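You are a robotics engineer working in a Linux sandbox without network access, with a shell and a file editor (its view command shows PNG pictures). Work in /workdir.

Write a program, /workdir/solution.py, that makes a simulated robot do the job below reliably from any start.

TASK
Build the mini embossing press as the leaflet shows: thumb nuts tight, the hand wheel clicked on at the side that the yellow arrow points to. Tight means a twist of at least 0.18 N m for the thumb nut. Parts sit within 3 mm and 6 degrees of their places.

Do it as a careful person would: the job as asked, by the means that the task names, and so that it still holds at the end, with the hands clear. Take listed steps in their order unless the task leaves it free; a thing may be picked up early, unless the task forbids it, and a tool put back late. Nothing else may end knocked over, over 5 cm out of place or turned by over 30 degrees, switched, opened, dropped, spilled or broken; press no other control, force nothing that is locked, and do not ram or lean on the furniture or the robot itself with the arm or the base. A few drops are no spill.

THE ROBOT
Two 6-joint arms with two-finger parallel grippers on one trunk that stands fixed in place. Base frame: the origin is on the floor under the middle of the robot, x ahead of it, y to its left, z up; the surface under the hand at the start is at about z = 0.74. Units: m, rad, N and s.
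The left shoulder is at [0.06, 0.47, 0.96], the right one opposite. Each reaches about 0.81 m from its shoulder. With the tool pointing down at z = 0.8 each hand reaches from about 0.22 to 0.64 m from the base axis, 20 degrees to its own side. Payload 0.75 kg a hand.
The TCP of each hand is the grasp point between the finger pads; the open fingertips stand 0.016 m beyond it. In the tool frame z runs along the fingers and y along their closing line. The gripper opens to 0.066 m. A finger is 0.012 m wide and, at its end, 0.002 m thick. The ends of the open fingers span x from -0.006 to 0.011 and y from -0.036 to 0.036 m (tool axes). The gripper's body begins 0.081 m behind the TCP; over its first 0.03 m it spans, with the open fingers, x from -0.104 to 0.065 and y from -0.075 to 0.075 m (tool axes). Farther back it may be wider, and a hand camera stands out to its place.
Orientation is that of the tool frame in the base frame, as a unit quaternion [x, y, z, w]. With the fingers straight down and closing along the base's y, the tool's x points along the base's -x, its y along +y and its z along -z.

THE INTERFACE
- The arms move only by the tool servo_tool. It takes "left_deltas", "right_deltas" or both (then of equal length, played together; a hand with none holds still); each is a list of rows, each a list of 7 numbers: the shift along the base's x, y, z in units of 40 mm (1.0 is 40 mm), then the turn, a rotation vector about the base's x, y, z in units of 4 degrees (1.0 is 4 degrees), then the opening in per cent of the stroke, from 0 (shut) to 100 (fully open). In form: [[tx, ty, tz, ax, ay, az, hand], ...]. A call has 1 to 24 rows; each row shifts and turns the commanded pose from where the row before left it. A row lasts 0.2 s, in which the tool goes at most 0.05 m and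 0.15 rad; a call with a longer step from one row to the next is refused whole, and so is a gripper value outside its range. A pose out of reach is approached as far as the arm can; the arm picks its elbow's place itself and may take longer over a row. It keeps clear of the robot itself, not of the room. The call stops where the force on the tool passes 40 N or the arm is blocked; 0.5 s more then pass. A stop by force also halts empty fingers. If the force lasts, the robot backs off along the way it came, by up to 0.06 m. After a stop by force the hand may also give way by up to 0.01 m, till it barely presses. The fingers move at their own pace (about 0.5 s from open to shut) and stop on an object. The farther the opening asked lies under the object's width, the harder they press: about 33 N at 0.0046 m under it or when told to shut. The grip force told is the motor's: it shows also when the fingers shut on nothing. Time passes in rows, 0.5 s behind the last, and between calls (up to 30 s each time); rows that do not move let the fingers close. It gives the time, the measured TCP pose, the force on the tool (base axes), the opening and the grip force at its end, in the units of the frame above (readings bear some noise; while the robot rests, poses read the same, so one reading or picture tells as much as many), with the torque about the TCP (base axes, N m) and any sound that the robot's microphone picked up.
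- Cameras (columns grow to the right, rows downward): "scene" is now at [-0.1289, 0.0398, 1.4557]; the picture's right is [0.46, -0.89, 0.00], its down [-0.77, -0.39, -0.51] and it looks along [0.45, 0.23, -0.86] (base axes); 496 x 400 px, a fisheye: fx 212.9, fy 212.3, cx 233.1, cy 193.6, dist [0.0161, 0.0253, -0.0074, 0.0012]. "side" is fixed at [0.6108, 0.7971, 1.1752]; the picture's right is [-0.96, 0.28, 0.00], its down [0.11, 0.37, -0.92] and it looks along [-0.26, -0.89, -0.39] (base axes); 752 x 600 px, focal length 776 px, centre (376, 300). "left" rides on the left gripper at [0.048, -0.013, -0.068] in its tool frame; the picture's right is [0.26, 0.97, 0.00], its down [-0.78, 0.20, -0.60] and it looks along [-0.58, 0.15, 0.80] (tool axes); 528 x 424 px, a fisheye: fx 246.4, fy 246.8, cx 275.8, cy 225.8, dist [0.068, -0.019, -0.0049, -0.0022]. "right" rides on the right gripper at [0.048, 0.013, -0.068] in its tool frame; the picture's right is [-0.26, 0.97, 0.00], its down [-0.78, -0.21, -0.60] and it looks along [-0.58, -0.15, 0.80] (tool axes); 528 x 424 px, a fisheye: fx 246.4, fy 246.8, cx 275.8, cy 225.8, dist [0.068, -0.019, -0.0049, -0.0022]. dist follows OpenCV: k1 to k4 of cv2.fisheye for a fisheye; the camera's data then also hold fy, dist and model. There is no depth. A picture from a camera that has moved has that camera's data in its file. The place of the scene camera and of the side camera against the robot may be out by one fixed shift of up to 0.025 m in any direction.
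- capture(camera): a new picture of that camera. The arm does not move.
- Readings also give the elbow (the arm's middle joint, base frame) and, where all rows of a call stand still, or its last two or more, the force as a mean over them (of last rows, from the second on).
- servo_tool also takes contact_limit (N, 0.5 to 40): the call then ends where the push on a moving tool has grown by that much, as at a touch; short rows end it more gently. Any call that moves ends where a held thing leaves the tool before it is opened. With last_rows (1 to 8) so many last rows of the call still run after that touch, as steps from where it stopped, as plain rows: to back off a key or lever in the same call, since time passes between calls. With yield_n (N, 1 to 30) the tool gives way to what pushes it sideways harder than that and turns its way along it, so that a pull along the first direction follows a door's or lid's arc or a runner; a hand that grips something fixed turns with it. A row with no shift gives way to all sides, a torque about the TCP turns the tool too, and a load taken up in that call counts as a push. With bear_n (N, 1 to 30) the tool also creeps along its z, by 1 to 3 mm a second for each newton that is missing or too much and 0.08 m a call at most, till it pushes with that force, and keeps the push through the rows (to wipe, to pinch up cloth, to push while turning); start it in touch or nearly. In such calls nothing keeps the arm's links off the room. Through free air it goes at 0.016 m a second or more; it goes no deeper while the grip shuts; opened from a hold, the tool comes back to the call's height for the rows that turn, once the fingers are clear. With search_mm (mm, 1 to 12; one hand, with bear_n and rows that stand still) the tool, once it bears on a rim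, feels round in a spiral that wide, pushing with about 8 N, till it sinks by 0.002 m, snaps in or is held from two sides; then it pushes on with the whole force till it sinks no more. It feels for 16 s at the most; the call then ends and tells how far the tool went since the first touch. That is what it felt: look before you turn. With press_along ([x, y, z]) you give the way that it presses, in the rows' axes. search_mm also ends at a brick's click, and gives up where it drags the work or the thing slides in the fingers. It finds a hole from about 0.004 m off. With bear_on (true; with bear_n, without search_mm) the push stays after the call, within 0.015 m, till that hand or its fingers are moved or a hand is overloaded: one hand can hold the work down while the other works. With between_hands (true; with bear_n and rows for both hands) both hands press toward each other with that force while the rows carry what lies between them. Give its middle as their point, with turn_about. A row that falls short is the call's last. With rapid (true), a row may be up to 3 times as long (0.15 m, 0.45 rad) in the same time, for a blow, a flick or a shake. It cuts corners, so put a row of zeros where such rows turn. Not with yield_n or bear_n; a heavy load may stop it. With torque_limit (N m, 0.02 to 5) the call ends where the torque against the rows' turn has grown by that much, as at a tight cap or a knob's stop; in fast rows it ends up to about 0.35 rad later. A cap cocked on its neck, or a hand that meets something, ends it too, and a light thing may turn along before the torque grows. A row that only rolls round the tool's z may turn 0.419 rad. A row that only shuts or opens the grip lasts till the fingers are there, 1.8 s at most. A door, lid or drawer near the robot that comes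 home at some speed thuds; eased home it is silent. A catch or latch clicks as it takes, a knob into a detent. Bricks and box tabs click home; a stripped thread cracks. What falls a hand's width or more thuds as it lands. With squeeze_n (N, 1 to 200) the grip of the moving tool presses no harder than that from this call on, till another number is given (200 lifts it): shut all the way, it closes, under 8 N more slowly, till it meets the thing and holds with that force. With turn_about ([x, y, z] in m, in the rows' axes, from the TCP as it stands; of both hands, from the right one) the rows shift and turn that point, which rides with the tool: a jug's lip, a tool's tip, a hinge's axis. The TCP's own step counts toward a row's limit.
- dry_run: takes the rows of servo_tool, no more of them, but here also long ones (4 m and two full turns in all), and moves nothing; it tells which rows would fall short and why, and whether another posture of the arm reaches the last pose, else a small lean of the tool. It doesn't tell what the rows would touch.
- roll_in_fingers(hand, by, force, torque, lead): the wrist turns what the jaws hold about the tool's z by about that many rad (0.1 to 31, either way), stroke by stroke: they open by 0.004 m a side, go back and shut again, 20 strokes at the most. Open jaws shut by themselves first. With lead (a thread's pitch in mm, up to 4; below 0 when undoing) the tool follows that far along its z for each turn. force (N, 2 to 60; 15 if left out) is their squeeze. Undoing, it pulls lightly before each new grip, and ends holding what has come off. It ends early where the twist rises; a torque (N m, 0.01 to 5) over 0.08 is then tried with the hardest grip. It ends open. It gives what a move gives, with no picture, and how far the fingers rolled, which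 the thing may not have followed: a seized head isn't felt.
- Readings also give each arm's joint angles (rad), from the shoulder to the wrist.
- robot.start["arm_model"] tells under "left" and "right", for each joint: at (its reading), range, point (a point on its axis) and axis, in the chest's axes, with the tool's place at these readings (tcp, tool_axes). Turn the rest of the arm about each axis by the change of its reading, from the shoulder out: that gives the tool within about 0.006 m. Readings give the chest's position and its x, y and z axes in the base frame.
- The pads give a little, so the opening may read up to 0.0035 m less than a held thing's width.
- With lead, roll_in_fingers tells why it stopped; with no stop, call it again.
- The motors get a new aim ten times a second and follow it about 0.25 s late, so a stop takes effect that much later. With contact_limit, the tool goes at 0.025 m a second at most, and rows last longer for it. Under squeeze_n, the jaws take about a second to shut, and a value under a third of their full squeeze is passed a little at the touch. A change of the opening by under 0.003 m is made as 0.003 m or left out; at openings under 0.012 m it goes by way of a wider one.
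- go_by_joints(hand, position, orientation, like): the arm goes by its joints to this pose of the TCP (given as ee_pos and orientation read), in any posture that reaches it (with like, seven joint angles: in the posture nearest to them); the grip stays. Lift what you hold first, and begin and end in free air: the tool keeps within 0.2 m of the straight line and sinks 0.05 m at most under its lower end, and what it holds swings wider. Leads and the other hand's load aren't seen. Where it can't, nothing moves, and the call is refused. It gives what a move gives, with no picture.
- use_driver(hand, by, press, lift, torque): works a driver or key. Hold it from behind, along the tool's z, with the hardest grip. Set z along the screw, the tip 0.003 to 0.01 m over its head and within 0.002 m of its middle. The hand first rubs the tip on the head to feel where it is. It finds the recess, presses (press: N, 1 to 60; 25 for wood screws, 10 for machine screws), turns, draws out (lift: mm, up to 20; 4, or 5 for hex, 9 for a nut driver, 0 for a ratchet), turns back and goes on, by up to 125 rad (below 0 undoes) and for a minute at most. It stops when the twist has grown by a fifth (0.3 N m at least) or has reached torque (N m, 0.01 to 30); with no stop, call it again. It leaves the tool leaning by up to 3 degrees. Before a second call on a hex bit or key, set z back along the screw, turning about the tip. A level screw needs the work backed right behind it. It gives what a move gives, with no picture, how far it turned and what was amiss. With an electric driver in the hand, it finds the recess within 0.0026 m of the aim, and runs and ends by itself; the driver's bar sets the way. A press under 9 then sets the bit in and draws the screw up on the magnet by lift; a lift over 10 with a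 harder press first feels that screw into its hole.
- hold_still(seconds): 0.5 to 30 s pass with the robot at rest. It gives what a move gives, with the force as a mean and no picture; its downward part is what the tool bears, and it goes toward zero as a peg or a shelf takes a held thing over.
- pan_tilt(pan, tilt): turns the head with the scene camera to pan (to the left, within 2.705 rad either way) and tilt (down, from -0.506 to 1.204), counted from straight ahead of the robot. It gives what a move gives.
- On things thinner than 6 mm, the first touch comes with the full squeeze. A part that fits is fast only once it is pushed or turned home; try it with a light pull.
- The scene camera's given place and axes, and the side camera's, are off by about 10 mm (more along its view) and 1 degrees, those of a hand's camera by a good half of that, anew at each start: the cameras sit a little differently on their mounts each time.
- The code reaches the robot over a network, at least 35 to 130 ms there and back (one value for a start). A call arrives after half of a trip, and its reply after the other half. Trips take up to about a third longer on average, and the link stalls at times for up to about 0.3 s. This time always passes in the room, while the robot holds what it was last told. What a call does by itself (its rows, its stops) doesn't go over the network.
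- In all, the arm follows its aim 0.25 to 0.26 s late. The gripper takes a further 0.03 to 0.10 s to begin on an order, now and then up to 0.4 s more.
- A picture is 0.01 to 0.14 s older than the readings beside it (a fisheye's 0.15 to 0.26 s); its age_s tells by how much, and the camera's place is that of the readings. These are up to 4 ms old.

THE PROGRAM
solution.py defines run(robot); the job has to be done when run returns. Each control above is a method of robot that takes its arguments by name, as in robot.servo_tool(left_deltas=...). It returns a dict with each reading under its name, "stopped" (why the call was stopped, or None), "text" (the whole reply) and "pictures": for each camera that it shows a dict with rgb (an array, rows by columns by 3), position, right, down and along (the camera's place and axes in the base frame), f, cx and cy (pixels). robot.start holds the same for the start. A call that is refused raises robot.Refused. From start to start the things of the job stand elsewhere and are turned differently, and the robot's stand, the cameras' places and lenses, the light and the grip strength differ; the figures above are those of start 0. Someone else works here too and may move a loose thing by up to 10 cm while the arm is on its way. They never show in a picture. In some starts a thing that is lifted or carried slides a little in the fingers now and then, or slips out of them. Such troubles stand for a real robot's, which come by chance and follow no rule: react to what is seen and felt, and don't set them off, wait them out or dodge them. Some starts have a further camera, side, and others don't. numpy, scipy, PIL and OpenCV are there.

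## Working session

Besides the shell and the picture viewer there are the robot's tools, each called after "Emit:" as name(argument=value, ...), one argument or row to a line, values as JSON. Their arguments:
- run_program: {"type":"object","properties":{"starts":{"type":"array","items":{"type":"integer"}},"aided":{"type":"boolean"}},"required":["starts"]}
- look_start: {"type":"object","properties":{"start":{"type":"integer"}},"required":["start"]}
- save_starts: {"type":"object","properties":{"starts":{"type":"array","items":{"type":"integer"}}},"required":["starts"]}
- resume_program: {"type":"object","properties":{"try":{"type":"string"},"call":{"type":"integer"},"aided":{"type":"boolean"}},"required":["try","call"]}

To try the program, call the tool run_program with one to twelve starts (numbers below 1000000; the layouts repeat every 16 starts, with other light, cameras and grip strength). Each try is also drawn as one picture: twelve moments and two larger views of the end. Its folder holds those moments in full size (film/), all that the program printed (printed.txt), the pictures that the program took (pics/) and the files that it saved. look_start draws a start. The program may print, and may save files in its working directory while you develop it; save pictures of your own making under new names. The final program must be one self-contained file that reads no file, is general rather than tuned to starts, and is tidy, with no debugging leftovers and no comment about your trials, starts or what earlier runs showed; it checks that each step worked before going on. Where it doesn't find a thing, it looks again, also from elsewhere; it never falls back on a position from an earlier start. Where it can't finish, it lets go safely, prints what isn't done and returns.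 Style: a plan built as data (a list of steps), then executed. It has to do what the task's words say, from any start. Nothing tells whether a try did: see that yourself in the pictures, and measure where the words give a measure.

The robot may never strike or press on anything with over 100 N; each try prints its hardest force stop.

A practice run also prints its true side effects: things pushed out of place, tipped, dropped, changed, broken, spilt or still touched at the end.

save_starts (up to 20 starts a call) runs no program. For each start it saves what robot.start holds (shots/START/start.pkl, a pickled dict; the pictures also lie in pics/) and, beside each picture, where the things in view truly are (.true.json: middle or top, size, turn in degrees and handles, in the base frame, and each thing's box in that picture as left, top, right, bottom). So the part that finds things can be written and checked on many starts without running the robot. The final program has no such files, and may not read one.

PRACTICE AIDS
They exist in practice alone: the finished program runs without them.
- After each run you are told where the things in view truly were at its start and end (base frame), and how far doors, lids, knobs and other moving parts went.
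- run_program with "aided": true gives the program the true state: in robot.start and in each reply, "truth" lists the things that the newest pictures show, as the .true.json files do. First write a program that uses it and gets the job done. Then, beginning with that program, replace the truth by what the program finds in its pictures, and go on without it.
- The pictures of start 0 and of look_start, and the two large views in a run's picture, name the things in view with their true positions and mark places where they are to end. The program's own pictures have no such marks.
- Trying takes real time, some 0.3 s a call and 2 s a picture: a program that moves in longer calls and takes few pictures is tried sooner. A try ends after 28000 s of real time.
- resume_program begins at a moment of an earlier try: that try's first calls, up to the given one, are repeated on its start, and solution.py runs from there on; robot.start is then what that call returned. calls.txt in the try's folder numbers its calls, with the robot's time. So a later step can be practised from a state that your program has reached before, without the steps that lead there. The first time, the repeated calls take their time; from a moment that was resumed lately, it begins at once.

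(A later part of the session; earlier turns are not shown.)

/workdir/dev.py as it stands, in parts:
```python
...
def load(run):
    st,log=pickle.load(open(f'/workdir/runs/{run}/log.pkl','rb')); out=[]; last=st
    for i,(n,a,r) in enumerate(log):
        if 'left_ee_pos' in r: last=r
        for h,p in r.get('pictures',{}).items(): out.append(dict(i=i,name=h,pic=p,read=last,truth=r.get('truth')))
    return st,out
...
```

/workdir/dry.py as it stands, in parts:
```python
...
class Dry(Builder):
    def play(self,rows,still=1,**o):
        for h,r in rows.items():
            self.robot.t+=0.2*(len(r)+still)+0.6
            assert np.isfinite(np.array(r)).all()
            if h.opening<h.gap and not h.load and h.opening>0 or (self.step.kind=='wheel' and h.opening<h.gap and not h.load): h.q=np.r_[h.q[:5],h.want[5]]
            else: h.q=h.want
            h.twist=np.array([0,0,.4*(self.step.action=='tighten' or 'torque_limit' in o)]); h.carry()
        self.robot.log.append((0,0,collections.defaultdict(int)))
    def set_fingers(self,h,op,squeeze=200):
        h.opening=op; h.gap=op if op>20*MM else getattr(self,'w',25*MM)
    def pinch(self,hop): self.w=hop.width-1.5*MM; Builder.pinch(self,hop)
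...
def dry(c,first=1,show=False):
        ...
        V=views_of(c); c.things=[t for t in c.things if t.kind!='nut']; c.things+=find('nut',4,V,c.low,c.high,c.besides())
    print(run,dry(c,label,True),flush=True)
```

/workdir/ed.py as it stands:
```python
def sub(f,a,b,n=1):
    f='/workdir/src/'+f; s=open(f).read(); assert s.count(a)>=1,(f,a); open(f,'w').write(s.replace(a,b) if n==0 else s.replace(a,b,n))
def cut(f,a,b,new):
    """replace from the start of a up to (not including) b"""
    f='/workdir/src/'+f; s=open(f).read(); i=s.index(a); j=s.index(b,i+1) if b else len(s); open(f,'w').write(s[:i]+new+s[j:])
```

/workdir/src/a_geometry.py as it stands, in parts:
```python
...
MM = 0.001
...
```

```bash
cd /workdir; cat src/d_arm.py src/e_hand.py; cat t36.py
```

```text
# ---------------------------------------------------------------- one arm's geometry

TOOL_AT_ZERO = np.array([[0.0, 0, 1], [0, 1, 0], [-1, 0, 0]])
DOWN = np.diag([-1.0, 1, -1])
ERROR_SIGMAS = np.r_[[0.01, 0.01, 0.01, 0.06, 0.06, 0.02], [0.025, 0.025, 0.012], [0.005, 0.005, 0.08],
                     [0.008] * 3, [0.008] * 3]


def about(axis, a):
    """Rotation matrices about a coordinate axis, for an angle or an array of them."""
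    a = np.asarray(a, float)
    R = np.zeros(a.shape + (3, 3))
    i, j = (axis + 1) % 3, (axis + 2) % 3
    R[..., axis, axis] = 1
    R[..., i, i] = R[..., j, j] = np.cos(a)
    R[..., j, i] = np.sin(a)
    R[..., i, j] = -np.sin(a)
    return R


def told_pose(reply, hand):
    return pose(reply[hand + "_ee_pos"], Rotation.from_quat(reply[hand + "_orientation"]).as_matrix())


class Arm:
    """Six joints: waist, shoulder, elbow, and a wrist that rolls, pitches and rolls.

    `chain` and `joints` convert between joint angles and the pose that the robot tells.
    `tool` and `solve` do the same for the true pose in the world, using `error`: the joints'
    offsets, a shift and turn of the arm's foot, and a shift and turn of the camera on its mount.
    These are learnt from the pictures of the survey."""

    size = len(ERROR_SIGMAS)
    info = np.diag(1 / ERROR_SIGMAS ** 2)

    def __init__(self, start, hand):
        model = start["arm_model"][hand]
        used = [i for i, (low, high) in enumerate(model["range"]) if high > low]
        points = np.array(model["point"])[used]
        self.limits = np.array(model["range"])[used]
        self.sense = np.sign(model["axis"][used[0]][2])
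        self.shoulder = points[1] + start["chest position"]
        upper = points[2] - points[1]
        self.upper, self.fore = np.linalg.norm(upper), np.linalg.norm(points[4] - points[2])
        self.hand = np.linalg.norm(model["tcp"] - points[4])
        heading = about(2, self.sense * model["at"][used[0]]) @ X
        self.crook = np.arctan2(upper @ heading, upper[2]) - model["at"][used[1]]
        self.side = 1 if hand == "left" else -1
        self.mount = pose(np.array([47.52, -12.56 * self.side, -67.82]) * MM,
                          about(2, (90 - 14.81 * self.side) * DEG) @ about(0, -36.63 * DEG))
        self.error = np.zeros(self.size)
        self.grey = USUAL_GREY

    def chain(self, q, places=False):
        waist = about(2, self.sense * q[0])
        fore = waist @ about(1, q[1] + q[2] - np.pi / 2)
        rolled = fore @ about(0, self.sense * q[3])
        R = rolled @ about(1, q[4]) @ about(0, self.sense * q[5]) @ TOOL_AT_ZERO
        elbow = self.shoulder + waist @ about(1, q[1] + self.crook) @ Z * self.upper
        wrist = elbow + fore[:, 0] * self.fore
        T = pose(wrist + R[:, 2] * self.hand, R)
        if not places:
            return T
        axes = np.array([Z * self.sense, waist[:, 1], waist[:, 1], fore[:, 0] * self.sense,
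                         rolled[:, 1], R[:, 2] * self.sense])
        return T, np.array([self.shoulder, self.shoulder, elbow, wrist, wrist, wrist]), axes

    def jacobian(self, q):
        T, places, axes = self.chain(q, True)
        return np.vstack([cross(axes, T[:3, 3] - places).T, axes.T])

    def joints(self, T):
        """Joint angles for one told pose or many, elbow up and wrist pitched down; NaN out of reach."""
        R = T[..., :3, :3]
        wrist = T[..., :3, 3] - R[..., 2] * self.hand - self.shoulder
        heading = np.arctan2(wrist[..., 1], wrist[..., 0])
        span = np.linalg.norm(wrist, axis=-1)
        with np.errstate(invalid="ignore"):
            lift = np.arccos((span ** 2 + self.upper ** 2 - self.fore ** 2) / (2 * span * self.upper))
            bend = np.arccos((span ** 2 - self.upper ** 2 - self.fore ** 2) / (2 * self.upper * self.fore))
        lean = np.arccos(wrist[..., 2] / span) - lift
        fore = about(2, heading) @ about(1, lean + bend - np.pi / 2)
        W = np.swapaxes(fore, -1, -2) @ R @ TOOL_AT_ZERO.T
        return np.stack([self.sense * heading, lean - self.crook, bend + self.crook,
                         self.sense * np.arctan2(W[..., 1, 0], -W[..., 2, 0]),
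                         np.arccos(np.clip(W[..., 0, 0], -1, 1)),
                         self.sense * np.arctan2(W[..., 0, 1], W[..., 0, 2])], -1)

    def foot(self, error):
        R = rot(error[9:12])
        return pose(self.shoulder + error[6:9] - R @ self.shoulder, R)

    def tool(self, q, error=None):
        error = self.error if error is None else error
        return self.foot(error) @ self.chain(q + error[:6])

    def solve(self, T):
        return self.joints(inv(self.foot(self.error)) @ T) - self.error[:6]

    def eye(self, error=None):
        """The camera's pose in the tool's frame."""
        return nudged(self.mount, (self.error if error is None else error)[12:])

    def camera(self, q, error=None):
        return self.tool(q, error) @ self.eye(error)

    def comfort(self, q):
        """How far (rad) the joints are from their stops, a straight elbow and a straight wrist."""
        room = np.minimum(q - self.limits[:, 0], self.limits[:, 1] - q).min(-1)
        room = np.minimum(room, np.minimum(q[..., 2] - self.crook - 0.35, q[..., 4] - 0.2))
        return np.nan_to_num(np.minimum(room, 1.75 - np.abs(q[..., 3])), nan=-1)

    def sway(self, q):
        """How the camera's pose changes with `error`."""
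        foot = self.foot(self.error)
        _, places, axes = self.chain(q + self.error[:6], True)
        places, axes, at = apply(foot, places), axes @ foot[:3, :3].T, self.camera(q)[:3, 3]
        J = np.zeros((6, self.size))
        J[:, :6] = np.vstack([cross(axes, at - places).T, axes.T])
        J[:, 6:12] = np.eye(6)
        J[:3, 9:12] = cross(np.eye(3), at - places[0]).T
        J[:3, 12:15] = J[3:, 15:] = self.tool(q)[:3, :3]
        return J

    def tie(self):
        return self.error, [(self, np.eye(self.size))]

    def move(self, step):
        self.error = self.error + step
# ---------------------------------------------------------------- driving one arm

DEAD_BAND = np.array([2.0, 14.0, 5.5, 2.5, 3.5, 2.5]) * 1e-3
RECOIL = np.array([10.0, 6, 9, 21, 9, 19]) * 1e-3
STIFFNESS = np.array([45.0, 265, 227, 10, 37, 10])
SAG = 0.045
OPEN = 66 * MM
ROW_SHIFT, ROW_TURN = 0.048, 0.145
MIRROR = np.diag([1.0, -1, 1, 1])


def eased(rows):
    """Shares of a way at the end of each row, for a move that would take that many rows at full speed."""
    speeds = np.r_[0.5, np.ones(int(rows)), 0.6, 0.25]
    return np.cumsum(speeds) / speeds.sum()


class Bulk:
    """Several bodies taken as one, to tell clearances."""

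    def __init__(self, bodies):
        self.solids = Solids.joined([body.solids() for body in bodies])
        self.points = np.concatenate([body.hull() for body in bodies])
        self.girth = np.concatenate([body.shape.girth for body in bodies])

    def clearance(self, other, T, limit):
        """The gap between this bulk and another placed at T, at most limit."""
        return min(self.solids.distance(apply(T, other.points), other.girth, limit),
                   other.solids.distance(apply(inv(T), self.points), self.girth, limit))


class Hand(Arm):
    """An arm with its gripper, and what has been asked of them.

    `q` is where the joints are and `want` where they should be. The motors are sent to `aim`,
    which leads `want` by the sag and by `slack`, the part of the friction's dead band taken up."""

    def __init__(self, start, name):
        super().__init__(start, name)
        self.name = name
        self.bias, self.snaps = np.zeros(6), 0
        self.read(start)
        self.want = self.q
        self.slack = np.zeros(6)
        self.aim = self.q - self.sag(self.q)
        self.opening = OPEN
        self.load = None
        self.grasp = self.meant = self.hop = self.way_out = self.clear_at = None

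    def read(self, reply):
        self.told = told_pose(reply, self.name)
        self.q = self.joints(nudged(self.told, self.bias))
        self.gap = reply[self.name + "_finger_gap"]
        self.twist = np.array(reply[self.name + "_moment"])

    def reread(self, q):
        """Take over the posture that comes with a picture, and learn from it the bias of the other readings."""
        self.snaps += 1
        self.bias += (between(self.told, self.chain(q)) - self.bias) / min(self.snaps, 12)
        self.want, self.q = self.want + q - self.q, q
        self.carry()

    @property
    def T(self):
        return self.tool(self.q)

    def carry(self):
        if self.load:
            self.load.put(self.T @ self.grasp)

    def loosen_load(self, shift, turn):
        """Let a fit slide and turn the load between the pads, but hardly out of their plane."""
        slip = self.grasp @ inv(self.meant)
        load, T = self.load, self.T
        load.prior = T @ pose(slip[:3, 3] * [1, 0, 1], about(1, rotvec(slip[:3, :3])[1])) @ self.meant
        at_pads = np.eye(6)
        at_pads[:3, 3:] = cross(np.eye(3), T[:3, 3] - load.T[:3, 3]).T
        at_pads = np.kron(np.eye(2), T[:3, :3].T) @ at_pads
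        load.info = at_pads.T @ sigmas([shift, 0.4 * MM, shift], [0.4 * DEG, turn, 0.4 * DEG]) @ at_pads

    def gripper(self, T, gap):
        """The two fingers and the palm, with the tool at T."""
        out = pose(Y * gap / 2)
        return [Body("finger", T @ out), Body("finger", T @ MIRROR @ out),
                Body("palm", T if self.side > 0 else T @ MIRROR)]

    @functools.lru_cache(None)
    def bulk(self, gap):
        return Bulk(self.gripper(np.eye(4), gap))

    def forearm(self, q):
        """The forearm's pose."""
        _, places, axes = self.chain(q + self.error[:6], True)
        along = axes[3] * self.sense
        return self.foot(self.error) @ pose(places[3], np.c_[along, axes[1], cross(along, axes[1])])

    def bodies(self):
        return self.gripper(self.T, self.gap) + [Body("forearm", self.forearm(self.q))]

    def sag(self, q):
        reach = np.linalg.norm((self.chain(q)[:3, 3] - self.shoulder)[:2])
        return np.array([0, SAG * reach, 0, 0, 0, 0])

    def rows_to(self, aim, pace=1):
        """Rows that take the command to these joint angles."""
        step = between(self.chain(self.aim), self.chain(aim))
        self.aim = aim
        count = int(max(np.linalg.norm(step[:3]) / ROW_SHIFT, np.linalg.norm(step[3:]) / ROW_TURN) / pace) + 1
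        row = np.r_[step[:3] / 0.04, step[3:] / (4 * DEG)] / count
        return [row.tolist() + [float(100 * np.clip(self.opening / OPEN, 0, 1))]] * count

    def rows(self, path, pace=1):
        """Rows that lead the joints along the path, crossing the dead band where a joint turns back."""
        rows = []
        for q in path:
            step = q - self.want
            slack = np.where(np.abs(step) > 2e-4, np.sign(step) * DEAD_BAND, self.slack)
            rows += self.rows_to(self.aim + step + slack - self.slack - self.sag(q) + self.sag(self.want), pace)
            self.want, self.slack = q, slack
        return rows

    def easing(self):
        """Rows that take all strain off the joints without moving them."""
        aim = self.aim + self.q - self.want - self.slack
        self.want, self.slack = self.q, np.zeros(6)
        start = self.aim
        return [row for share in eased(np.abs(aim - start).max() / 0.03) for row in self.rows_to(start + (aim - start) * share)]

    def forget_aim(self):
        """After a stop the robot commands the pose that it has."""
        self.want, self.slack, self.aim = self.q, self.sag(self.q), self.q

    def give(self, q, force, torque=(0, 0, 0)):
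        """How far the joints must be asked beyond q for the tool to push and twist that hard."""
        return self.jacobian(q).T @ np.r_[force, torque] / STIFFNESS

    def trim(self, miss, lever, tolerance):
        """The joint step that best makes up for a small miss of the point at `lever` from the TCP.
        A joint that would have to turn back is used only if that is worth its uncertain dead band."""
        J = self.jacobian(self.q + self.error[:6])
        J[:3] += cross(J[3:].T, lever).T
        J, miss = J / tolerance[:, None], miss / tolerance
        best, least = np.zeros(6), miss @ miss
        for used in itertools.product((0, 1), repeat=5):
            K = J * np.r_[1, used]
            step = np.linalg.solve(K.T @ K + np.eye(6) / 0.03 ** 2, K.T @ miss)
            doubt = (0.15 * np.abs(np.sign(step) * DEAD_BAND - self.slack) + 3e-4) * (step != 0)
            cost = ((J @ step - miss) ** 2).sum() + ((J * doubt) ** 2).sum()
            if cost < least:
                best, least = step, cost
        return best

    def ramp(self, start, end):
        """A short, slow path from one posture to another."""
        return [start + (end - start) * share for share in eased(np.abs(end - start).max() / 0.02)]

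    def swing(self, start, end, shift=0.034, turn=0.12):
        """A path from one posture to another, straight in joint space and gentle at its ends."""
        marks = [self.chain(start + (end - start) * t) for t in np.linspace(0, 1, 7)]
        moves = np.array([apart(a, b) for a, b in zip(marks, marks[1:])])
        return [start + (end - start) * t for t in eased((moves / [shift, turn]).max() * 6)]

    def line(self, start, end, shift=0.008, turn=0.06):
        """A path of the true tool from one pose to another, straight in space."""
        step = between(start, end)
        rows = max(np.linalg.norm(step[:3]) / shift, np.linalg.norm(step[3:]) / turn)
        return list(self.solve(np.array([nudged(start, step * t) for t in eased(rows)])))

    def swoop(self, start, end):
        """A path by way of one pose to another. Every joint is drawn back at the first,
        so that friction holds them all alike at the second."""
        first, last = self.solve(start), self.solve(end)
        recoil = np.sign(last - first + 5e-4) * RECOIL
        return self.line(self.tool(self.want), start, 12 * MM) \
            + [first - recoil * share for share in (1, 1, 0.6, 0.25)] + self.line(start, end, 3 * MM)

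    def leaning(self, x, y, z, heading, tilt):
        """Poses whose camera looks along `heading` and whose fingers lean away from the shoulder."""
        x, y, z, heading, tilt = np.broadcast_arrays(x, y, z, heading, tilt)
        out = np.arctan2(y - self.shoulder[1], x - self.shoulder[0])
        T = np.tile(np.eye(4), x.shape + (1, 1))
        T[..., :3, :3] = about(2, out) @ about(1, -tilt) @ about(2, heading - out) @ DOWN
        T[..., :3, 3] = np.stack([x, y, z], -1)
        return T
from t27 import *
def why(c,spot):
    out=[]
    for h in range(2):
        n0=np.isfinite(spot.cost[h]).sum(); ws=[]
        for g in range(spot.cost.shape[2]):
            w=spot.way(h,g)
            if np.isfinite(spot.cost[w]): ws.append((spot.cost[w],g,tl(spot.tools[w[1:]]),spot.openings[w]))
        ws.sort(); out.append(f"{'LR'[h]} reach {n0} ok {len(ws)} "+' '.join(f'({w[0]:.1f} g{w[1]} t{w[2]})' for w in ws[:4]))
    return ' | '.join(out)
if __name__=='__main__':
  for s,shift in ((4,(-.096,-.032,0)),(6,(-.104,-.032,0)),(3,(-.104,-.016,0))):
    c=cell_of(s); c.base.put(shifted(c.base.T,np.array(shift))); print(s,c.base.T[:3,3],rotvec(c.base.T[:3,:3])/DEG)
    for b in c.loose('nut'): c.things.remove(b)
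    for step in PLAN:
        if step.place is None or not c.loose(step.kind): continue
        b=c.loose(step.kind)[0]
        if step.kind in('bed','block','steel'):
            print(' ',step.kind,b.T[:3,3],'SRC',why(c,Spot(c,b,b.T))); print('      DST',why(c,c.targets(step)[0]))
        b.T=c.seat(step); b.ride(c.base)
```

```bash
cd /workdir; cat src/h_survey.py; cat dev.py | head -80
```

```text
# ---------------------------------------------------------------- the first survey

KIT = dict(leaflet=1, frame=2, bed=2, bridge=1, wheel=1, nut=4, block=2, rubber=1, steel=1)
TABLE_LOW, TABLE_HIGH = np.array([0.2, -0.62]), np.array([0.72, 0.62])
LEVEL = np.diag(1 / np.array([0.05, 0.05, 1e-5, 1e-5, 1e-5, 0.2]) ** 2)


def levelled(T, z):
    return pose([*T[:2, 3], z], about(2, np.arctan2(T[1, 0], T[0, 0])))


class Survey(Cell):
    """Finds the things on the table, and with them how the arms and their cameras truly stand."""

    def glimpse_base(self):
        """Where the head camera roughly sees the base."""
        for pan in (0, 0.35, -0.35):
            self.command("pan_tilt", pan=pan, tilt=0.9)
            view = View(self.robot.capture(camera="scene")["pictures"]["scene"])
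            for guess in guesses_at("base", [view], TABLE_LOW, TABLE_HIGH, [], 1):
                return guess.T[:3, 3]
        raise Trouble("the base is not in sight")

    def balance(self, views, place):
        """Take each camera's colours against the grey of the board round the base."""
        points = ground(place - 0.17, place + 0.17, BOARD_TOP).reshape(-1, 3)
        for hand in self.hands:
            own = [view for view in views if view.arm is hand]
            rgb = np.concatenate([view.smooth[view.cell(view.project(points[view.sees(points)]))] for view in own])
            hand.grey = np.median(rgb[(np.abs(tones(rgb, USUAL_GREY)) < [0.25, 0.15, 0.6]).all(1)], 0)
            for view in own:
                view.sort_colours(hand.grey)

    def adjust(self, views, bodies, reaches):
        """Fit arms, views and bodies together. The first body stays level at its height."""
        for reach in reaches:
            for body in bodies:
                body.loosen(10 * MM, 0.2)
            bodies[0].info = LEVEL
            sightings = fit(views, bodies, self.hands + views + bodies, [reach], self.things)
            for view in views:
                self.mask_fingers(view, 1 * MM)
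        return sightings

    def calibrate(self, place):
        """Look at the base from many sides until both arms' errors are known. Returns the pictures."""
        views, sights = [], {}
        for _ in range(3):
            for hand in self.hands:
                if sum(view.arm is hand for view in sights) < 4:
                    self.park(self.other(hand))
                    taken = [view.q for view in views if view.arm is hand]
                    views += self.tour(hand, self.lookouts[hand].varied(place + 0.02 * Z, 0.12, 0.33, 7, taken))
            self.balance(views, place)
            for view in views:
                self.mask_fingers(view, 5 * MM)
                for seen in find("base", 1, [view], place - 0.17, place + 0.17, []) if view not in sights else []:
                    sights[view] = seen.T
        if any(sum(view.arm is hand for view in sights) < 2 for hand in self.hands):
            raise Trouble("a hand camera does not find the base")
        poses = list(sights.values())
        base = Body("base", levelled(min(poses, key=lambda T: sum(apart(T, U)[0] for U in poses)), BOARD_TOP + 16 * MM))
        self.things = [base]
        for view, T in sights.items():
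            T = min(T, T @ pose(R=about(2, np.pi)), key=lambda U: apart(U, base.T)[1])
            view.T = base.T @ inv(T) @ view.T
        for shift, turn in ((20 * MM, 5 * DEG), (3 * MM, 1 * DEG), (0.2 * MM, 0.05 * DEG)):
            for view in sights:
                view.info = sigmas(shift, turn)
            self.adjust(list(sights), [base], [4])
        for view in views:
            view.T = view.arm.camera(view.q)
        self.adjust(views, [base], [8, 5, 3, 2])
        self.things = [right_way_round(base, views, [])]
        return views

    def cover(self, low, high, views, wanted):
        """More pictures, until every spot of an area has been in about that many from near by."""
        points = ground(low, high, BOARD_TOP + 0.02)[::10, ::10].reshape(-1, 3)

        def worth(distance):
            return np.clip((0.42 - distance) / 0.14, 0, 1)

        lack = np.full(len(points), float(wanted))
        for view in views:
            lack -= view.sees(points) * worth(np.linalg.norm(points - view.T[:3, 3], axis=1))
        offers, chosen = {}, {hand: [] for hand in self.hands}
        for hand, lookouts in self.lookouts.items():
            distance, margin = lookouts.sight(points)
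            offers[hand] = worth(distance) * (margin > 0.08)
        for _ in range(14):
            gains = {hand: offer @ np.maximum(lack, 0) ** 2 for hand, offer in offers.items()}
            hand = max(gains, key=lambda hand: gains[hand].max())
            if gains[hand].max() < 0.05 * len(points):
                break
            best, cameras = gains[hand].argmax(), self.lookouts[hand].cameras[:, :3, 3]
            chosen[hand].append(self.lookouts[hand].q[best])
            lack = lack - offers[hand][best]
            offers[hand][np.linalg.norm(cameras - cameras[best], axis=1) < 0.07] = 0
        return [view for hand, postures in chosen.items() for view in self.tour(hand, postures)]

    def known(self, kind):
        return [thing for thing in self.things if thing.kind == kind]

    def loose(self, *kinds):
        return [thing for thing in self.things
                if thing.kind in (kinds or KIT) and thing.kind != "leaflet" and not thing.carrier]

    def besides(self, *bodies):
        """The things that may hide others."""
        return [thing for thing in self.things if thing.kind != "board" and thing not in bodies]

    def lacking(self):
        return {kind: count - len(self.known(kind)) for kind, count in KIT.items() if len(self.known(kind)) < count}

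    def find_lacking(self, views, low, high, level=BOARD_TOP):
        for kind, count in self.lacking().items():
            beyond = 0.3 * X[:2] * (kind == "leaflet")
            self.things += find(kind, count, views, low + beyond, high + beyond, self.besides(), level)

    def find_board(self, views):
        for board in find("board", 1, views, self.low - 0.05, self.high + 0.05, self.things):
            board.T = levelled(board.T, BOARD_TOP)
            board.T = board.T @ pose(R=about(2, np.pi * (board.T[0, 0] < 0)))
            self.things.insert(0, board)
            self.adjust(views, self.things, [6, 4, 2])
            self.things.append(Body("cradles", board.T))
            self.things[-1].ride(board)

    def survey(self, step):
        """Calibrate the arms and find all the parts."""
        for hand in self.hands:
            self.park(hand)
        place = self.glimpse_base()
        for lookouts in self.lookouts.values():
            lookouts.update(place[0] + 0.07)
        views = self.calibrate(place)
        self.base = self.things[0]
        place = self.base.T[:3, 3]
        for lookouts in self.lookouts.values():
            lookouts.update(place[0] + 0.07)
        self.low, self.high = place[:2] - [0.24, 0.43], place[:2] + [0.19, 0.43]
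        for wanted in (2.5, 4, 5.5):
            views += self.cover(self.low, self.high, views, wanted)
            if not self.known("board"):
                self.find_board(views)
            self.find_lacking(views, self.low, self.high)
            self.adjust(views, [thing for thing in self.things if not thing.carrier], [4, 3, 2, 2])
            if self.known("board") and not self.lacking():
                break
        if not self.known("board"):
            raise Trouble("the board is not in sight")
        for lookouts in self.lookouts.values():
            lookouts.update(place[0] + 0.1)

    def find_press(self, views):
        """Find the press again, with all that it carries, wherever it has got to."""
        base, others = self.base, self.besides(self.base, *self.base.riders)
        before = base.T
        guesses = [levelled(guess.T @ pose(R=about(2, turn)), before[2, 3]) for turn in (0, np.pi)
                   for guess in guesses_at("base", views, before[:2, 3] - 0.2, before[:2, 3] + 0.2, others, 12)]
        best, least = before, 0
        for T in [before] + [T for T in guesses if apart(T, before)[1] < 1.2]:
            base.put(T)
            quality = confirm(base.loosen(20 * MM, [0.02, 0.02, 0.3]), views, others)
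            if quality > least:
                best, least = base.T, quality
            if quality > CLEARLY_SEEN:
                break
        base.put(best if least > SEEN else before)

    def take_stock(self, seats=()):
        """Look over the table again, and find afresh whatever is no longer where it was.
        A part that has gone may also have fallen into one of these seats, or on the press."""
        views = self.cover(self.low, self.high, [], 3)
        self.find_press(views)
        for part in self.loose():
            if confirm(part.loosen(4 * MM, 0.15), views, self.besides(part)) < SURE:
                self.things.remove(part)
        note("  lacking", self.lacking())
        for wanted in (4.5, 6, 7.5):
            for kind, place in seats:
                part = Body(kind, self.base.T @ place).loosen(3 * MM, 0.05)
                if kind in self.lacking() and confirm(part, views, self.besides()) > SURE:
                    self.things.append(part)
            self.find_lacking(views, self.low - 0.06, self.high + 0.06)
            for height in (0, 36 * MM, 90 * MM):
                place = self.base.T[:3, 3]
                self.find_lacking(views, place[:2] - 0.11, place[:2] + 0.11, place[2] + height)
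            note("  lacking", self.lacking(), len(views))
            if set(self.lacking()) <= {"leaflet"}:
                break
            views += self.cover(self.low - 0.04, self.high + 0.04, views, wanted)
# development helpers
import pickle, time, glob, sys, json, os
for f in sorted(glob.glob('/workdir/src/*.py')):
    if os.path.basename(f)[0] in os.environ.get('MODS','abcdefghijklmnop'): exec(compile(open(f).read(),f,'exec'))
np.set_printoptions(precision=2,suppress=True,linewidth=200)
from PIL import Image
def load(run):
    st,log=pickle.load(open(f'/workdir/runs/{run}/log.pkl','rb')); out=[]; last=st
    for i,(n,a,r) in enumerate(log):
        if 'left_ee_pos' in r: last=r
        for h,p in r.get('pictures',{}).items(): out.append(dict(i=i,name=h,pic=p,read=last,truth=r.get('truth')))
    return st,out
def draw(view,sightings,scale=2,box=None,flip=True):
    im=cv2.resize(view.image.astype(np.uint8),None,fx=scale,fy=scale,interpolation=cv2.INTER_CUBIC)
    def P(u): return tuple(int(round(v)) for v in ((u+0.5)*scale-0.5)*16)
    for s in sightings:
        if s.view is not view or s.body is None or not len(s.k): continue
        e=s.errors()[0]; U=view.project(apply(s.body.T,s.place))
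        for u,f,w,r in zip(U,s.found,s.strength,e):
            ok=abs(r)<1.2 and w>0.3
            cv2.circle(im,P(u),int(16*scale*0.28),(0,255,0) if ok else (255,0,0),-1,cv2.LINE_AA,4)
    if box is not None:
        (x,y),h=box; x,y,h=int(x*scale),int(y*scale),int(h*scale); im=cv2.copyMakeBorder(im,h*2,h*2,h*2,h*2,cv2.BORDER_CONSTANT)[max(y+h,0):y+3*h,max(x+h,0):x+3*h]
    return np.ascontiguousarray(im[::-1,::-1]) if flip else im
def mont(ims,cols,out,size=None,labels=None):
    if size: ims=[cv2.resize(i,(size,int(size*i.shape[0]/i.shape[1])),interpolation=cv2.INTER_AREA) for i in ims]
    h=max(i.shape[0] for i in ims); w=max(i.shape[1] for i in ims); W=np.zeros((h*((len(ims)+cols-1)//cols),w*cols,3),np.uint8)
    for n,i in enumerate(ims):
        i=i.copy()
        if labels: cv2.putText(i,str(labels[n]),(3,14),0,0.45,(255,255,0),1,cv2.LINE_AA)
        W[n//cols*h:n//cols*h+i.shape[0],n%cols*w:n%cols*w+i.shape[1]]=i
    Image.fromarray(W).save(out)
def zoom(view,body,sightings,size=390,margin=1.15):
    U=view.project(apply(body.T,body.shape.hull)); U=U[view.valid[view.cell(U)]]
    if not len(U): return np.zeros((size,size,3),np.uint8)
    c=(U.min(0)+U.max(0))/2; h=max((U.max(0)-U.min(0)).max()/2*margin,20)
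    return cv2.resize(draw(view,sightings,max(2,int(np.ceil(size/2/h))),(c,h)),(size,size),interpolation=cv2.INTER_AREA)
def greymask(v):
    s=cv2.GaussianBlur(v.image,(0,0),1.5)+4
    g=(np.abs(np.log(s[...,0]/s[...,2])-0.08)<0.2)&(np.abs(np.log(s[...,1]/s[...,2]))<0.15)&(s.mean(2)>60)
    return cv2.erode(g.astype(np.uint8),np.ones((5,5)))>0
STARTS=(0,2,3,4,5,6,7,8,11,13,14,15)
def survey(s):
    st,P=load(f'009_start{s}'); H={h:Hand(st,h) for h in HANDS}; V=[]
    for p in P:
        h=H[p['name']]; h.read(p['read']); V.append(View(p['pic'],h)); V[-1].gap=h.gap
    return st,H,V
NAMES={'side frame':'frame','bearing block':'block','feed bed':'bed','rubber roller':'rubber','steel roller':'steel','top bridge':'bridge','thumb nut':'nut','hand wheel':'wheel','grey project board':'board','press base':'base'}
def score(ss):
    a=np.sum([s.support() for s in ss]+[(0,0,0)],0); return a[0]/(a[1]+1e-9),a[0]
def gripper(T,gap,name):
    M=np.diag([1.,-1,1,1]); f=pose(Y*gap/2)
    return [Body('finger',T@f),Body('finger',T@M@f),Body('palm',T if name=='left' else T@M)]
def hide(v,grow=1*MM):
    v.hiders=[b.solids(grow) for b in gripper(v.arm.tool(v.q),v.gap,v.arm.name)[:2]]
def calibrated(s):
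    st,H,V=survey(s); E,B=pickle.load(open(f'/workdir/cal/{s}.pkl','rb'))
    for h,e in zip(H.values(),E): h.error=e
    for v in V: v.T=v.arm.camera(v.q); hide(v)
    return st,H,V,[Body(k,T,sigmas(2*MM,.1)) for k,T in B]
def bestviews(V,b,B,n): return sorted(V,key=lambda v:-Edges(v,b,B).k.size/np.linalg.norm(v.T[:3,3]-b.middle())**2)[:n]

def whiten(H,V,board):
    rng=np.random.default_rng(0); pts=apply(board.T,np.c_[rng.uniform(-.15,.15,1500),rng.uniform(-.32,.32,1500),np.zeros(1500)])
    for h in H.values():
        c=np.concatenate([v.smooth[v.cell(v.project(pts[v.sees(pts)]))] for v in V if v.arm is h]); h.grey=np.median(c,0)
    for v in V: v.sort_colours(v.arm.grey)
def chart(series,title='',w=250,h=170):
    im=np.full((h,w,3),255,np.uint8); al=np.concatenate([np.ravel(s) for s in series]); lo,hi=np.nanmin(al),np.nanmax(al); hi+=1e-9
    y=lambda v:h-8-(v-lo)/(hi-lo)*(h-26)
    if lo<0<hi: cv2.line(im,(0,int(y(0))),(w,int(y(0))),(190,190,190))
    for s,c in zip(series,[(0,0,255),(230,120,0),(0,160,0),(200,0,200),(0,0,0),(0,180,180)]):
        cv2.polylines(im,[np.c_[np.linspace(4,w-4,len(s)),y(np.array(s))].astype(np.int32)],False,c,1,cv2.LINE_AA)
    cv2.putText(im,f'{title} {lo:.1f}..{hi:.1f}',(3,12),0,0.4,(0,0,0),1,cv2.LINE_AA); cv2.rectangle(im,(0,0),(w-1,h-1),(0,0,0)); return im
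exec(open('/workdir/harness.py').read().replace("if __name__!='dev' else None","if 0 else None"))
```

```bash
cd /workdir; python - <<'E'
from ed import *
sub('dry.py',"if h.opening<h.gap and not h.load and h.opening>0 or (self.step.kind=='wheel' and h.opening<h.gap and not h.load): h.q=np.r_[h.q[:5],h.want[5]]","if h.opening<h.gap and not h.load and self.step.kind in('nut','wheel') and h.gap>15*MM: h.q=np.r_[h.q[:5],h.want[5]]")
sub('dry.py',"print(run,dry(c,label,True),flush=True)","print(run,dry(c,label,False),flush=True)")
E
export OMP_NUM_THREADS=1; (time python dry.py 016_start15) > o1.txt 2>&1 & (time python dry.py 016_start0) > o2.txt 2>&1; wait; cat o1.txt o2.txt
```

```text
        ~~~~~~~~~^^^^^^
  File "/workdir/src/m_plan.py", line 50, in attempt
    return getattr(self, step.action)(hops[0], step)
           ~~~~~~~~~~~~~~~~~~~~~~~~~~^^^^^^^^^^^^^^^
  File "/workdir/src/l_press.py", line 106, in screw_on
    self.start_thread(hand, hop.source.part, step)
    ~~~~~~~~~~~~~~~~~^^^^^^^^^^^^^^^^^^^^^^^^^^^^^
  File "/workdir/src/l_press.py", line 97, in start_thread
    raise Trouble("the nut does not take the thread")
dev.Trouble: the nut does not take the thread

        ~~~~~~~~~^^^^^^
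  File "/workdir/src/m_plan.py", line 50, in attempt
    return getattr(self, step.action)(hops[0], step)
           ~~~~~~~~~~~~~~~~~~~~~~~~~~^^^^^^^^^^^^^^^
  File "/workdir/src/l_press.py", line 106, in screw_on
    self.start_thread(hand, hop.source.part, step)
    ~~~~~~~~~~~~~~~~~^^^^^^^^^^^^^^^^^^^^^^^^^^^^^
  File "/workdir/src/l_press.py", line 97, in start_thread
    raise Trouble("the nut does not take the thread")
dev.Trouble: the nut does not take the thread

        ~~~~~~~~~^^^^^^
  File "/workdir/src/m_plan.py", line 50, in attempt
    return getattr(self, step.action)(hops[0], step)
           ~~~~~~~~~~~~~~~~~~~~~~~~~~^^^^^^^^^^^^^^^
  File "/workdir/src/l_press.py", line 106, in screw_on
    self.start_thread(hand, hop.source.part, step)
    ~~~~~~~~~~~~~~~~~^^^^^^^^^^^^^^^^^^^^^^^^^^^^^
  File "/workdir/src/l_press.py", line 97, in start_thread
    raise Trouble("the nut does not take the thread")
dev.Trouble: the nut does not take the thread

Traceback (most recent call last):
  File "/workdir/dry.py", line 28, in dry
    try: c.attempt(step)
         ~~~~~~~~~^^^^^^
  File "/workdir/src/m_plan.py", line 52, in attempt
    raise Trouble("no way to bring the " + step.kind + " to its place")
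dev.Trouble: no way to bring the nut to its place

016_start15 bas:[-40.  -8.][]|fra:r36 0.6|fra:l54 1.2|rub:r6 0.5|bed:r6 0.3|bed:l6,r12 1.2;r6 0.2|blo:r0 0.9|blo:l6,r6 1.8;r0 0.9|ste:r0 0.0|bri:r30 1.1|nut FAIL the nut does not take the thread|nut FAIL the nut does not take the thread|nut FAIL the nut does not take the thread|nut FAIL no way to bring the nut to its place|whe:r15 0.2;braceTrue t=1306

real	0m38.106s
user	0m37.208s
sys	0m0.503s
        ~~~~~~~~~^^^^^^
  File "/workdir/src/m_plan.py", line 50, in attempt
    return getattr(self, step.action)(hops[0], step)
           ~~~~~~~~~~~~~~~~~~~~~~~~~~^^^^^^^^^^^^^^^
  File "/workdir/src/l_press.py", line 106, in screw_on
    self.start_thread(hand, hop.source.part, step)
    ~~~~~~~~~~~~~~~~~^^^^^^^^^^^^^^^^^^^^^^^^^^^^^
  File "/workdir/src/l_press.py", line 97, in start_thread
    raise Trouble("the nut does not take the thread")
dev.Trouble: the nut does not take the thread

        ~~~~~~~~~^^^^^^
  File "/workdir/src/m_plan.py", line 50, in attempt
    return getattr(self, step.action)(hops[0], step)
           ~~~~~~~~~~~~~~~~~~~~~~~~~~^^^^^^^^^^^^^^^
  File "/workdir/src/l_press.py", line 106, in screw_on
    self.start_thread(hand, hop.source.part, step)
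    ~~~~~~~~~~~~~~~~~^^^^^^^^^^^^^^^^^^^^^^^^^^^^^
  File "/workdir/src/l_press.py", line 97, in start_thread
    raise Trouble("the nut does not take the thread")
dev.Trouble: the nut does not take the thread

        ~~~~~~~~~^^^^^^
  File "/workdir/src/m_plan.py", line 50, in attempt
    return getattr(self, step.action)(hops[0], step)
           ~~~~~~~~~~~~~~~~~~~~~~~~~~^^^^^^^^^^^^^^^
  File "/workdir/src/l_press.py", line 106, in screw_on
    self.start_thread(hand, hop.source.part, step)
    ~~~~~~~~~~~~~~~~~^^^^^^^^^^^^^^^^^^^^^^^^^^^^^
  File "/workdir/src/l_press.py", line 97, in start_thread
    raise Trouble("the nut does not take the thread")
dev.Trouble: the nut does not take the thread

Traceback (most recent call last):
  File "/workdir/dry.py", line 28, in dry
    try: c.attempt(step)
         ~~~~~~~~~^^^^^^
  File "/workdir/src/m_plan.py", line 52, in attempt
    raise Trouble("no way to bring the " + step.kind + " to its place")
dev.Trouble: no way to bring the nut to its place

016_start0 bas:[-96. -24.]['nut', 'nut'];[-104.  -16.]['nut'];[-104.  -16.][]|fra:l24 0.3|fra:l12 0.2|rub:l0 0.2|bed:l24,l6 2.1;l6 1.1[13s]|bed:r6 0.3|blo:l18 1.1|blo:l24,l0 2.4;l0 0.9|ste:r12 0.1|bri:r6 1.3|nut FAIL the nut does not take the thread|nut FAIL the nut does not take the thread|nut FAIL the nut does not take the thread|nut FAIL no way to bring the nut to its place|whe:r6 0.2;braceTrue t=1439

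real	0m49.530s
user	0m49.104s
sys	0m0.308sTraceback (most recent call last):
  File "<stdin>", line 2, in <module>
  File "/workdir/ed.py", line 2, in sub
    f='/workdir/src/'+f; s=open(f).read(); assert s.count(a)>=1,(f,a); open(f,'w').write(s.replace(a,b) if n==0 else s.replace(a,b,n))
                           ~~~~^^^
FileNotFoundError: [Errno 2] No such file or directory: '/workdir/src/dry.py'
```

```bash
cd /workdir; python - <<'E'
from ed import *
sub('../dry.py',"if h.opening<h.gap and not h.load and h.opening>0 or (self.step.kind=='wheel' and h.opening<h.gap and not h.load): h.q=np.r_[h.q[:5],h.want[5]]","if h.opening<h.gap and not h.load and self.step.kind in('nut','wheel') and h.gap>15*MM and (h.opening>0 or getattr(h,'held',0)): h.q=np.r_[h.q[:5],h.want[5]]")
sub('../dry.py',"h.opening=op; h.gap=op if","h.held=op<20*MM; h.opening=op; h.gap=op if")
sub('../dry.py',"print(run,dry(c,label,True),flush=True)","print(run,dry(c,label,False),flush=True)")
E
export OMP_NUM_THREADS=1; (python dry.py 016_start15) > o1.txt 2>&1 & (python dry.py 016_start0) > o2.txt 2>&1; wait; tail -n 5 o1.txt o2.txt
```

```text
==> o1.txt <==
016_start15 bas:[-40.  -8.][]|fra:r36 0.6|fra:l54 1.2|rub:r6 0.5|bed:r6 0.3|bed:l6,r12 1.2;r6 0.2|blo:r0 0.9|blo:l6,r6 1.8;r0 0.9|ste:r0 0.0|bri:r30 1.1|nut:r0 0.4|nut:r0 0.4|nut:r0 0.4|nut:r0,r42,r0 3.8;r42,r0 3.0;r0 0.5|whe:r15 0.2;braceTrue t=962

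==> o2.txt <==
016_start0 bas:[-96. -24.]['nut', 'nut'];[-104.  -16.]['nut'];[-104.  -16.][]|fra:l24 0.3|fra:l12 0.2|rub:l0 0.2|bed:l24,l6 2.1;l6 1.1[13s]|bed:r6 0.3|blo:l18 1.1|blo:l24,l0 2.4;l0 0.9|ste:r12 0.1|bri:r6 1.3|nut:r0 0.5|nut:r0 0.5|nut:l0 0.4|nut:r42,l42,l0 4.5;l42,l0 2.5;l0 0.4|whe:r6 0.2;braceTrue t=1094
```

```bash
cd /workdir; cat t51.py; ls shots; python - <<'E'
import json,glob
for s in range(16):
    f=glob.glob(f'shots/{s}/pics/*scene.true.json')+glob.glob(f'shots/{s}/*scene.true.json')
    if not f: continue
    d=json.load(open(f[0]))
    if s==0: print([t for t in (d if isinstance(d,list) else d['things']) if 'nut' in str(t)][:1])
E
```

```text
from dev import *
# replay the survey views of a run and look at the nuts
for run in sys.argv[1:]:
    c=offline(run,1); V=[]
    for i,(k,a,r) in enumerate(c.log[:c.n]):
        if k=='capture' and a['camera'] in HANDS:
            h=c.hands[HANDS.index(a['camera'])]; v=View(r['pictures'][a['camera']],h); v.gap=OPEN; hide(v); V.append(v)
    print(run,len(V),[(np.round(n.T[:3,3],3).tolist(),int(angle(n.T[:3,2],Z)/DEG)) for n in c.known('nut')])
    c.things=[t for t in c.things if t.kind!='nut']
    N=find('nut',4,V,c.low,c.high,c.besides())
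    print('   ',[(np.round(n.T[:3,3],3).tolist(),int(angle(n.T[:3,2],Z)/DEG),round(confirm(n,V,c.besides()),2)) for n in N])
0
1
10
11
12
13
14
15
2
3
4
5
6
7
8
9
[{'name': 'thumb nut', 'centre': [0.292, 0.07, 0.756], 'size': [0.026, 0.026, 0.015], 'yaw': -156.0, 'tilt': 0, 'foot_top_z': [0.749, 0.764]}]
```

```bash
cd /workdir; cat src/f_search.py; sed -n 1,180p src/b_shapes.py | grep -n -i -A6 "nut"
```

```text
# ---------------------------------------------------------------- finding things in pictures

UPRIGHT = np.eye(3)
ON_SIDE, ON_END, UPSIDE_DOWN = about(0, np.pi / 2), about(1, np.pi / 2), about(0, np.pi)
# For each kind: the ways it may lie, each with the turns (degrees) to try about the vertical.
HALF_TURN, FULL_TURN = range(0, 180, 30), range(0, 360, 30)
POSTURES = dict(
    base=[(UPRIGHT, range(0, 180, 20))],
    board=[(UPRIGHT, range(0, 180, 6))],
    leaflet=[(about(1, 29 * DEG), range(-30, 31, 10))],
    frame=[(UPRIGHT, HALF_TURN), (ON_SIDE, FULL_TURN), (ON_END, FULL_TURN)],
    bridge=[(UPRIGHT, HALF_TURN), (about(1, 0.3), FULL_TURN), (about(1, 0.6), FULL_TURN), (about(0, 0.25), FULL_TURN)],
    bed=[(UPRIGHT, range(0, 180, 22)), (ON_SIDE, HALF_TURN), (ON_END, HALF_TURN)],
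    wheel=[(UPRIGHT, FULL_TURN), (ON_SIDE, [0]), (ON_SIDE.T, [0])],
    nut=[(UPRIGHT, [0]), (ON_SIDE, FULL_TURN)],
    block=[(UPRIGHT, HALF_TURN), (ON_SIDE, HALF_TURN), (ON_END, HALF_TURN)],
    rubber=[(UPRIGHT, range(0, 180, 20))],
    steel=[(UPRIGHT, range(0, 360, 20))],
)
CELL = 4 * MM
SEEN, SURE, CLEARLY_SEEN = 0.45, 0.55, 0.72
# Things that look much the same when turned about, and how they are then turned.
NEAR_TWINS = dict(base=pose(R=about(2, np.pi)), steel=pose(R=about(2, np.pi)),
                  wheel=pose(-36 * MM * Y, about(2, np.pi)), nut=pose(4.3 * MM * Z, UPSIDE_DOWN))


def ground(low, high, z):
    """A level lattice of points."""
    axes = np.arange(low[0], high[0], CELL), np.arange(low[1], high[1], CELL), [z]
    return np.stack(np.meshgrid(*axes, indexing="ij"), -1)[:, :, 0]


def lying(kind, R, place, level=BOARD_TOP):
    """The pose of a part that lies at a level with this rotation, its middle over this place."""
    shape = SHAPES[kind]
    lowest = (shape.hull @ R[2] - shape.girth).min()
    level = TABLE_TOP if kind in ("board", "leaflet") else level
    return pose(np.r_[(place - R @ shape.middle)[:2], level - lowest], R)


def agreement(views, lattice, colour, known):
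    """How well the views agree that each point has this colour."""
    points = lattice.reshape(-1, 3)
    votes, voters = np.full(len(points), 0.05 * np.log(0.1)), np.full(len(points), 0.05)
    for view in views:
        weight = view.sees(points, known) / (1 + (np.linalg.norm(points - view.T[:3, 3], axis=1) / 0.35) ** 2)
        votes += weight * np.log(0.1 + 0.9 * view.chance(view.project(points), COLOURS.index(colour)))
        voters += weight
    return np.exp(votes / voters).reshape(lattice.shape[:2])


def guesses_at(kind, views, low, high, known, count, level=BOARD_TOP):
    """The poses in which a part would best fill the space that has its colour, and no more than that."""
    shape = SHAPES[kind]
    rotations = [about(2, turn * DEG) @ R for R, turns in POSTURES[kind] for turn in turns]
    standing = Body(kind, lying(kind, rotations[0], Z, level))
    top = standing.T[2, 3] if kind == "base" else standing.hull()[:, 2].max()
    lattices = [ground(low, high, level + share * (top - level)) for share in (0.2, 0.5, 0.8)]
    slices = [agreement(views, lattice, shape.colour, known) for lattice in lattices]
    half = (int(shape.reach / CELL) + 3) * CELL
    scores = []
    for R in rotations:
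        solids = shape.convex.moved(lying(kind, R, np.zeros(3), level), 1.5 * MM if kind != "leaflet" else CELL)
        cuts = [solids.contain(ground([-half] * 2, [half + CELL / 2] * 2, lattice[0, 0, 2])) for lattice in lattices]
        cores = np.array(cuts, float)
        rims = np.array([cv2.dilate(core, np.ones((7, 7))) for core in cores]) - cores
        kernels = cores / cores.sum() - 0.7 * rims / rims.sum()
        scores.append(sum(cv2.filter2D(cut, -1, kernel) for cut, kernel in zip(slices, kernels)))
    scores, guesses = np.array(scores), []
    info = np.diag(1 / np.array([0.02, 0.02, 0.008, 0.2, 0.2, 0.5]) ** 2)
    while len(guesses) < count and scores.max() > 0.05:
        k, i, j = np.unravel_index(scores.argmax(), scores.shape)
        guesses.append(Body(kind, lying(kind, rotations[k], lattices[0][i, j], level), info))
        near = np.linalg.norm(lattices[0] - lattices[0][i, j], axis=-1) < 0.6 * shape.reach
        scores[:, near] *= 0.9
        scores[k, near] = 0
    return guesses


def clearest(views, body, known, count):
    """The views that show most of a body."""
    def shown(view):
        return view.sees(body.hull()[::5], known).sum() / np.linalg.norm(view.T[:3, 3] - body.middle()) ** 2
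    return [view for view in sorted(views, key=shown, reverse=True)[:count] if shown(view) > 0]


def confirm(body, views, known):
    """Fit a guess to the pictures, and tell how well it matches them."""
    views = clearest(views, body, known, 4)
    wide = np.clip(body.shape.reach / MM / 4, 6, 20)
    for reaches in ((wide, wide * 0.7, 4), (wide * 0.7, 4, 3, 2)):
        quality = match(fit(views, [body] + body.riders, [body], reaches, known + body.riders)) if views else 0
        if quality < SURE / 2:
            break
    return quality


def right_way_round(body, views, known):
    if body.kind not in NEAR_TWINS:
        return body
    twin = Body(body.kind, body.T @ NEAR_TWINS[body.kind])
    rivals = body.loosen(5 * MM, 0.1), twin.loosen(5 * MM, 0.1)
    views = clearest(views, body, known, 8)
    return max(rivals, key=lambda rival: match(fit(views, [rival], [rival], (4, 3, 2), known)))


def find(kind, count, views, low, high, known, level=BOARD_TOP):
    """Up to `count` things of a kind within an area, besides those known."""
    found = []
    while len(found) < count:
        guesses = guesses_at(kind, views, low, high, known + found, 14, level)
        tried = [(confirm(guess, views, known + found), guess) for guess in guesses]
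        quality, body = max(tried, key=lambda pair: pair[0], default=(0, None))
        if body and kind == "nut":
            standing = Body(kind, lying(kind, UPRIGHT, body.middle(), level), body.info)
            quality, body = max((quality, body), (confirm(standing, views, known + found), standing),
                                key=lambda pair: pair[0])
        if quality < SURE:
            break
        found.append(right_way_round(body, views, known + found))
    return found
132:def nut_shape():
133-    s = Shape("pink", 2, axle=Z)
134-    s.rod(-Z * 3.2, Z * 7.5, 12.5)
135-    s.rod(-Z * 7.5, -Z * 3.2, 7, 0.3, (True, False))
136-    for side in (Z, -Z):
137-        s.circle(side * 7.5, side, 2.95, kind=MARK)
138-    return s.done()
--
179:              steel=roller_shape("steel", (63.6, 56), 76.2), bridge=bridge_shape(), nut=nut_shape(),
180-              wheel=wheel_shape(), finger=finger_shape(), palm=palm_shape(), forearm=forearm_shape())
```

```bash
cd /workdir; export OMP_NUM_THREADS=1; python t51.py 016_start0 016_start15; python - <<'E'
import json,glob
for s in range(16):
    N={}
    for f in glob.glob(f'shots/{s}/pics/*.true.json'):
        d=json.load(open(f))
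        for t in (d if isinstance(d,list) else d['things']):
            if 'nut' in t['name']: N[tuple(t['centre'])]=t['tilt']
    print(s,N)
E
```

```text
016_start0 20 [([0.447, -0.148, 0.757], 1), ([0.439, -0.095, 0.757], 2), ([0.31, -0.012, 0.757], 1), ([0.297, 0.071, 0.759], 109)]
    [([0.447, -0.148, 0.757], 3, np.float64(0.96)), ([0.439, -0.095, 0.757], 1, np.float64(0.95)), ([0.31, -0.012, 0.757], 1, np.float64(0.94)), ([0.297, 0.07, 0.757], 1, np.float64(0.94))]
016_start15 24 [([0.315, -0.103, 0.758], 118), ([0.452, -0.331, 0.757], 2), ([0.448, -0.265, 0.757], 0), ([0.272, -0.155, 0.753], 90)]
    [([0.315, -0.103, 0.757], 2, np.float64(0.93)), ([0.448, -0.265, 0.757], 0, np.float64(0.94)), ([0.272, -0.155, 0.753], 90, np.float64(0.9)), ([0.452, -0.331, 0.757], 2, np.float64(0.95))]
0 {(0.292, 0.07, 0.756): 0, (0.306, -0.012, 0.756): 0, (0.435, -0.095, 0.756): 0, (0.443, -0.148, 0.756): 0}
1 {(0.393, 0.214, 0.756): 0, (0.34, 0.045, 0.756): 0, (0.447, -0.054, 0.756): 0, (0.436, -0.138, 0.756): 0}
2 {(0.42, 0.04, 0.756): 0, (0.39, -0.105, 0.756): 0, (0.506, -0.243, 0.756): 0, (0.454, -0.263, 0.756): 0}
3 {(0.307, -0.006, 0.756): 0, (0.298, -0.086, 0.756): 0, (0.465, -0.203, 0.756): 0, (0.403, -0.238, 0.756): 0}
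4 {(0.314, 0.11, 0.756): 0, (0.294, 0.048, 0.756): 0, (0.435, -0.095, 0.756): 0, (0.412, -0.182, 0.756): 0}
5 {(0.36, 0.134, 0.756): 0, (0.366, 0.019, 0.756): 0, (0.493, -0.029, 0.756): 0, (0.479, -0.137, 0.756): 0}
6 {(0.297, 0.12, 0.756): 0, (0.313, 0.01, 0.756): 0, (0.459, -0.084, 0.756): 0, (0.405, -0.134, 0.756): 0}
7 {(0.304, 0.015, 0.756): 0, (0.33, -0.056, 0.756): 0, (0.435, -0.095, 0.756): 0, (0.414, -0.145, 0.756): 0}
8 {(0.309, 0.036, 0.756): 0, (0.264, -0.146, 0.756): 0, (0.462, -0.228, 0.756): 0, (0.385, -0.255, 0.756): 0}
9 {(0.347, 0.139, 0.756): 0, (0.321, 0.01, 0.756): 0, (0.435, -0.095, 0.756): 0, (0.401, -0.169, 0.756): 0}
10 {(0.272, 0.012, 0.756): 0, (0.264, -0.054, 0.756): 0, (0.373, -0.071, 0.756): 0, (0.347, -0.155, 0.756): 0}
11 {(0.296, -0.064, 0.756): 0, (0.279, -0.206, 0.756): 0, (0.36, -0.282, 0.756): 0, (0.418, -0.326, 0.756): 0}
12 {(0.334, 0.1, 0.756): 0, (0.355, -0.071, 0.756): 0, (0.435, -0.095, 0.756): 0, (0.465, -0.159, 0.756): 0}
13 {(0.292, 0.042, 0.756): 0, (0.297, -0.115, 0.756): 0, (0.458, -0.213, 0.756): 0, (0.435, -0.255, 0.756): 0}
14 {(0.33, 0.085, 0.756): 0, (0.34, 0.045, 0.756): 0, (0.435, -0.045, 0.756): 0, (0.458, -0.13, 0.756): 0}
15 {(0.319, -0.101, 0.756): 0, (0.276, -0.153, 0.752): 90, (0.451, -0.264, 0.756): 0, (0.455, -0.329, 0.756): 0}
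```

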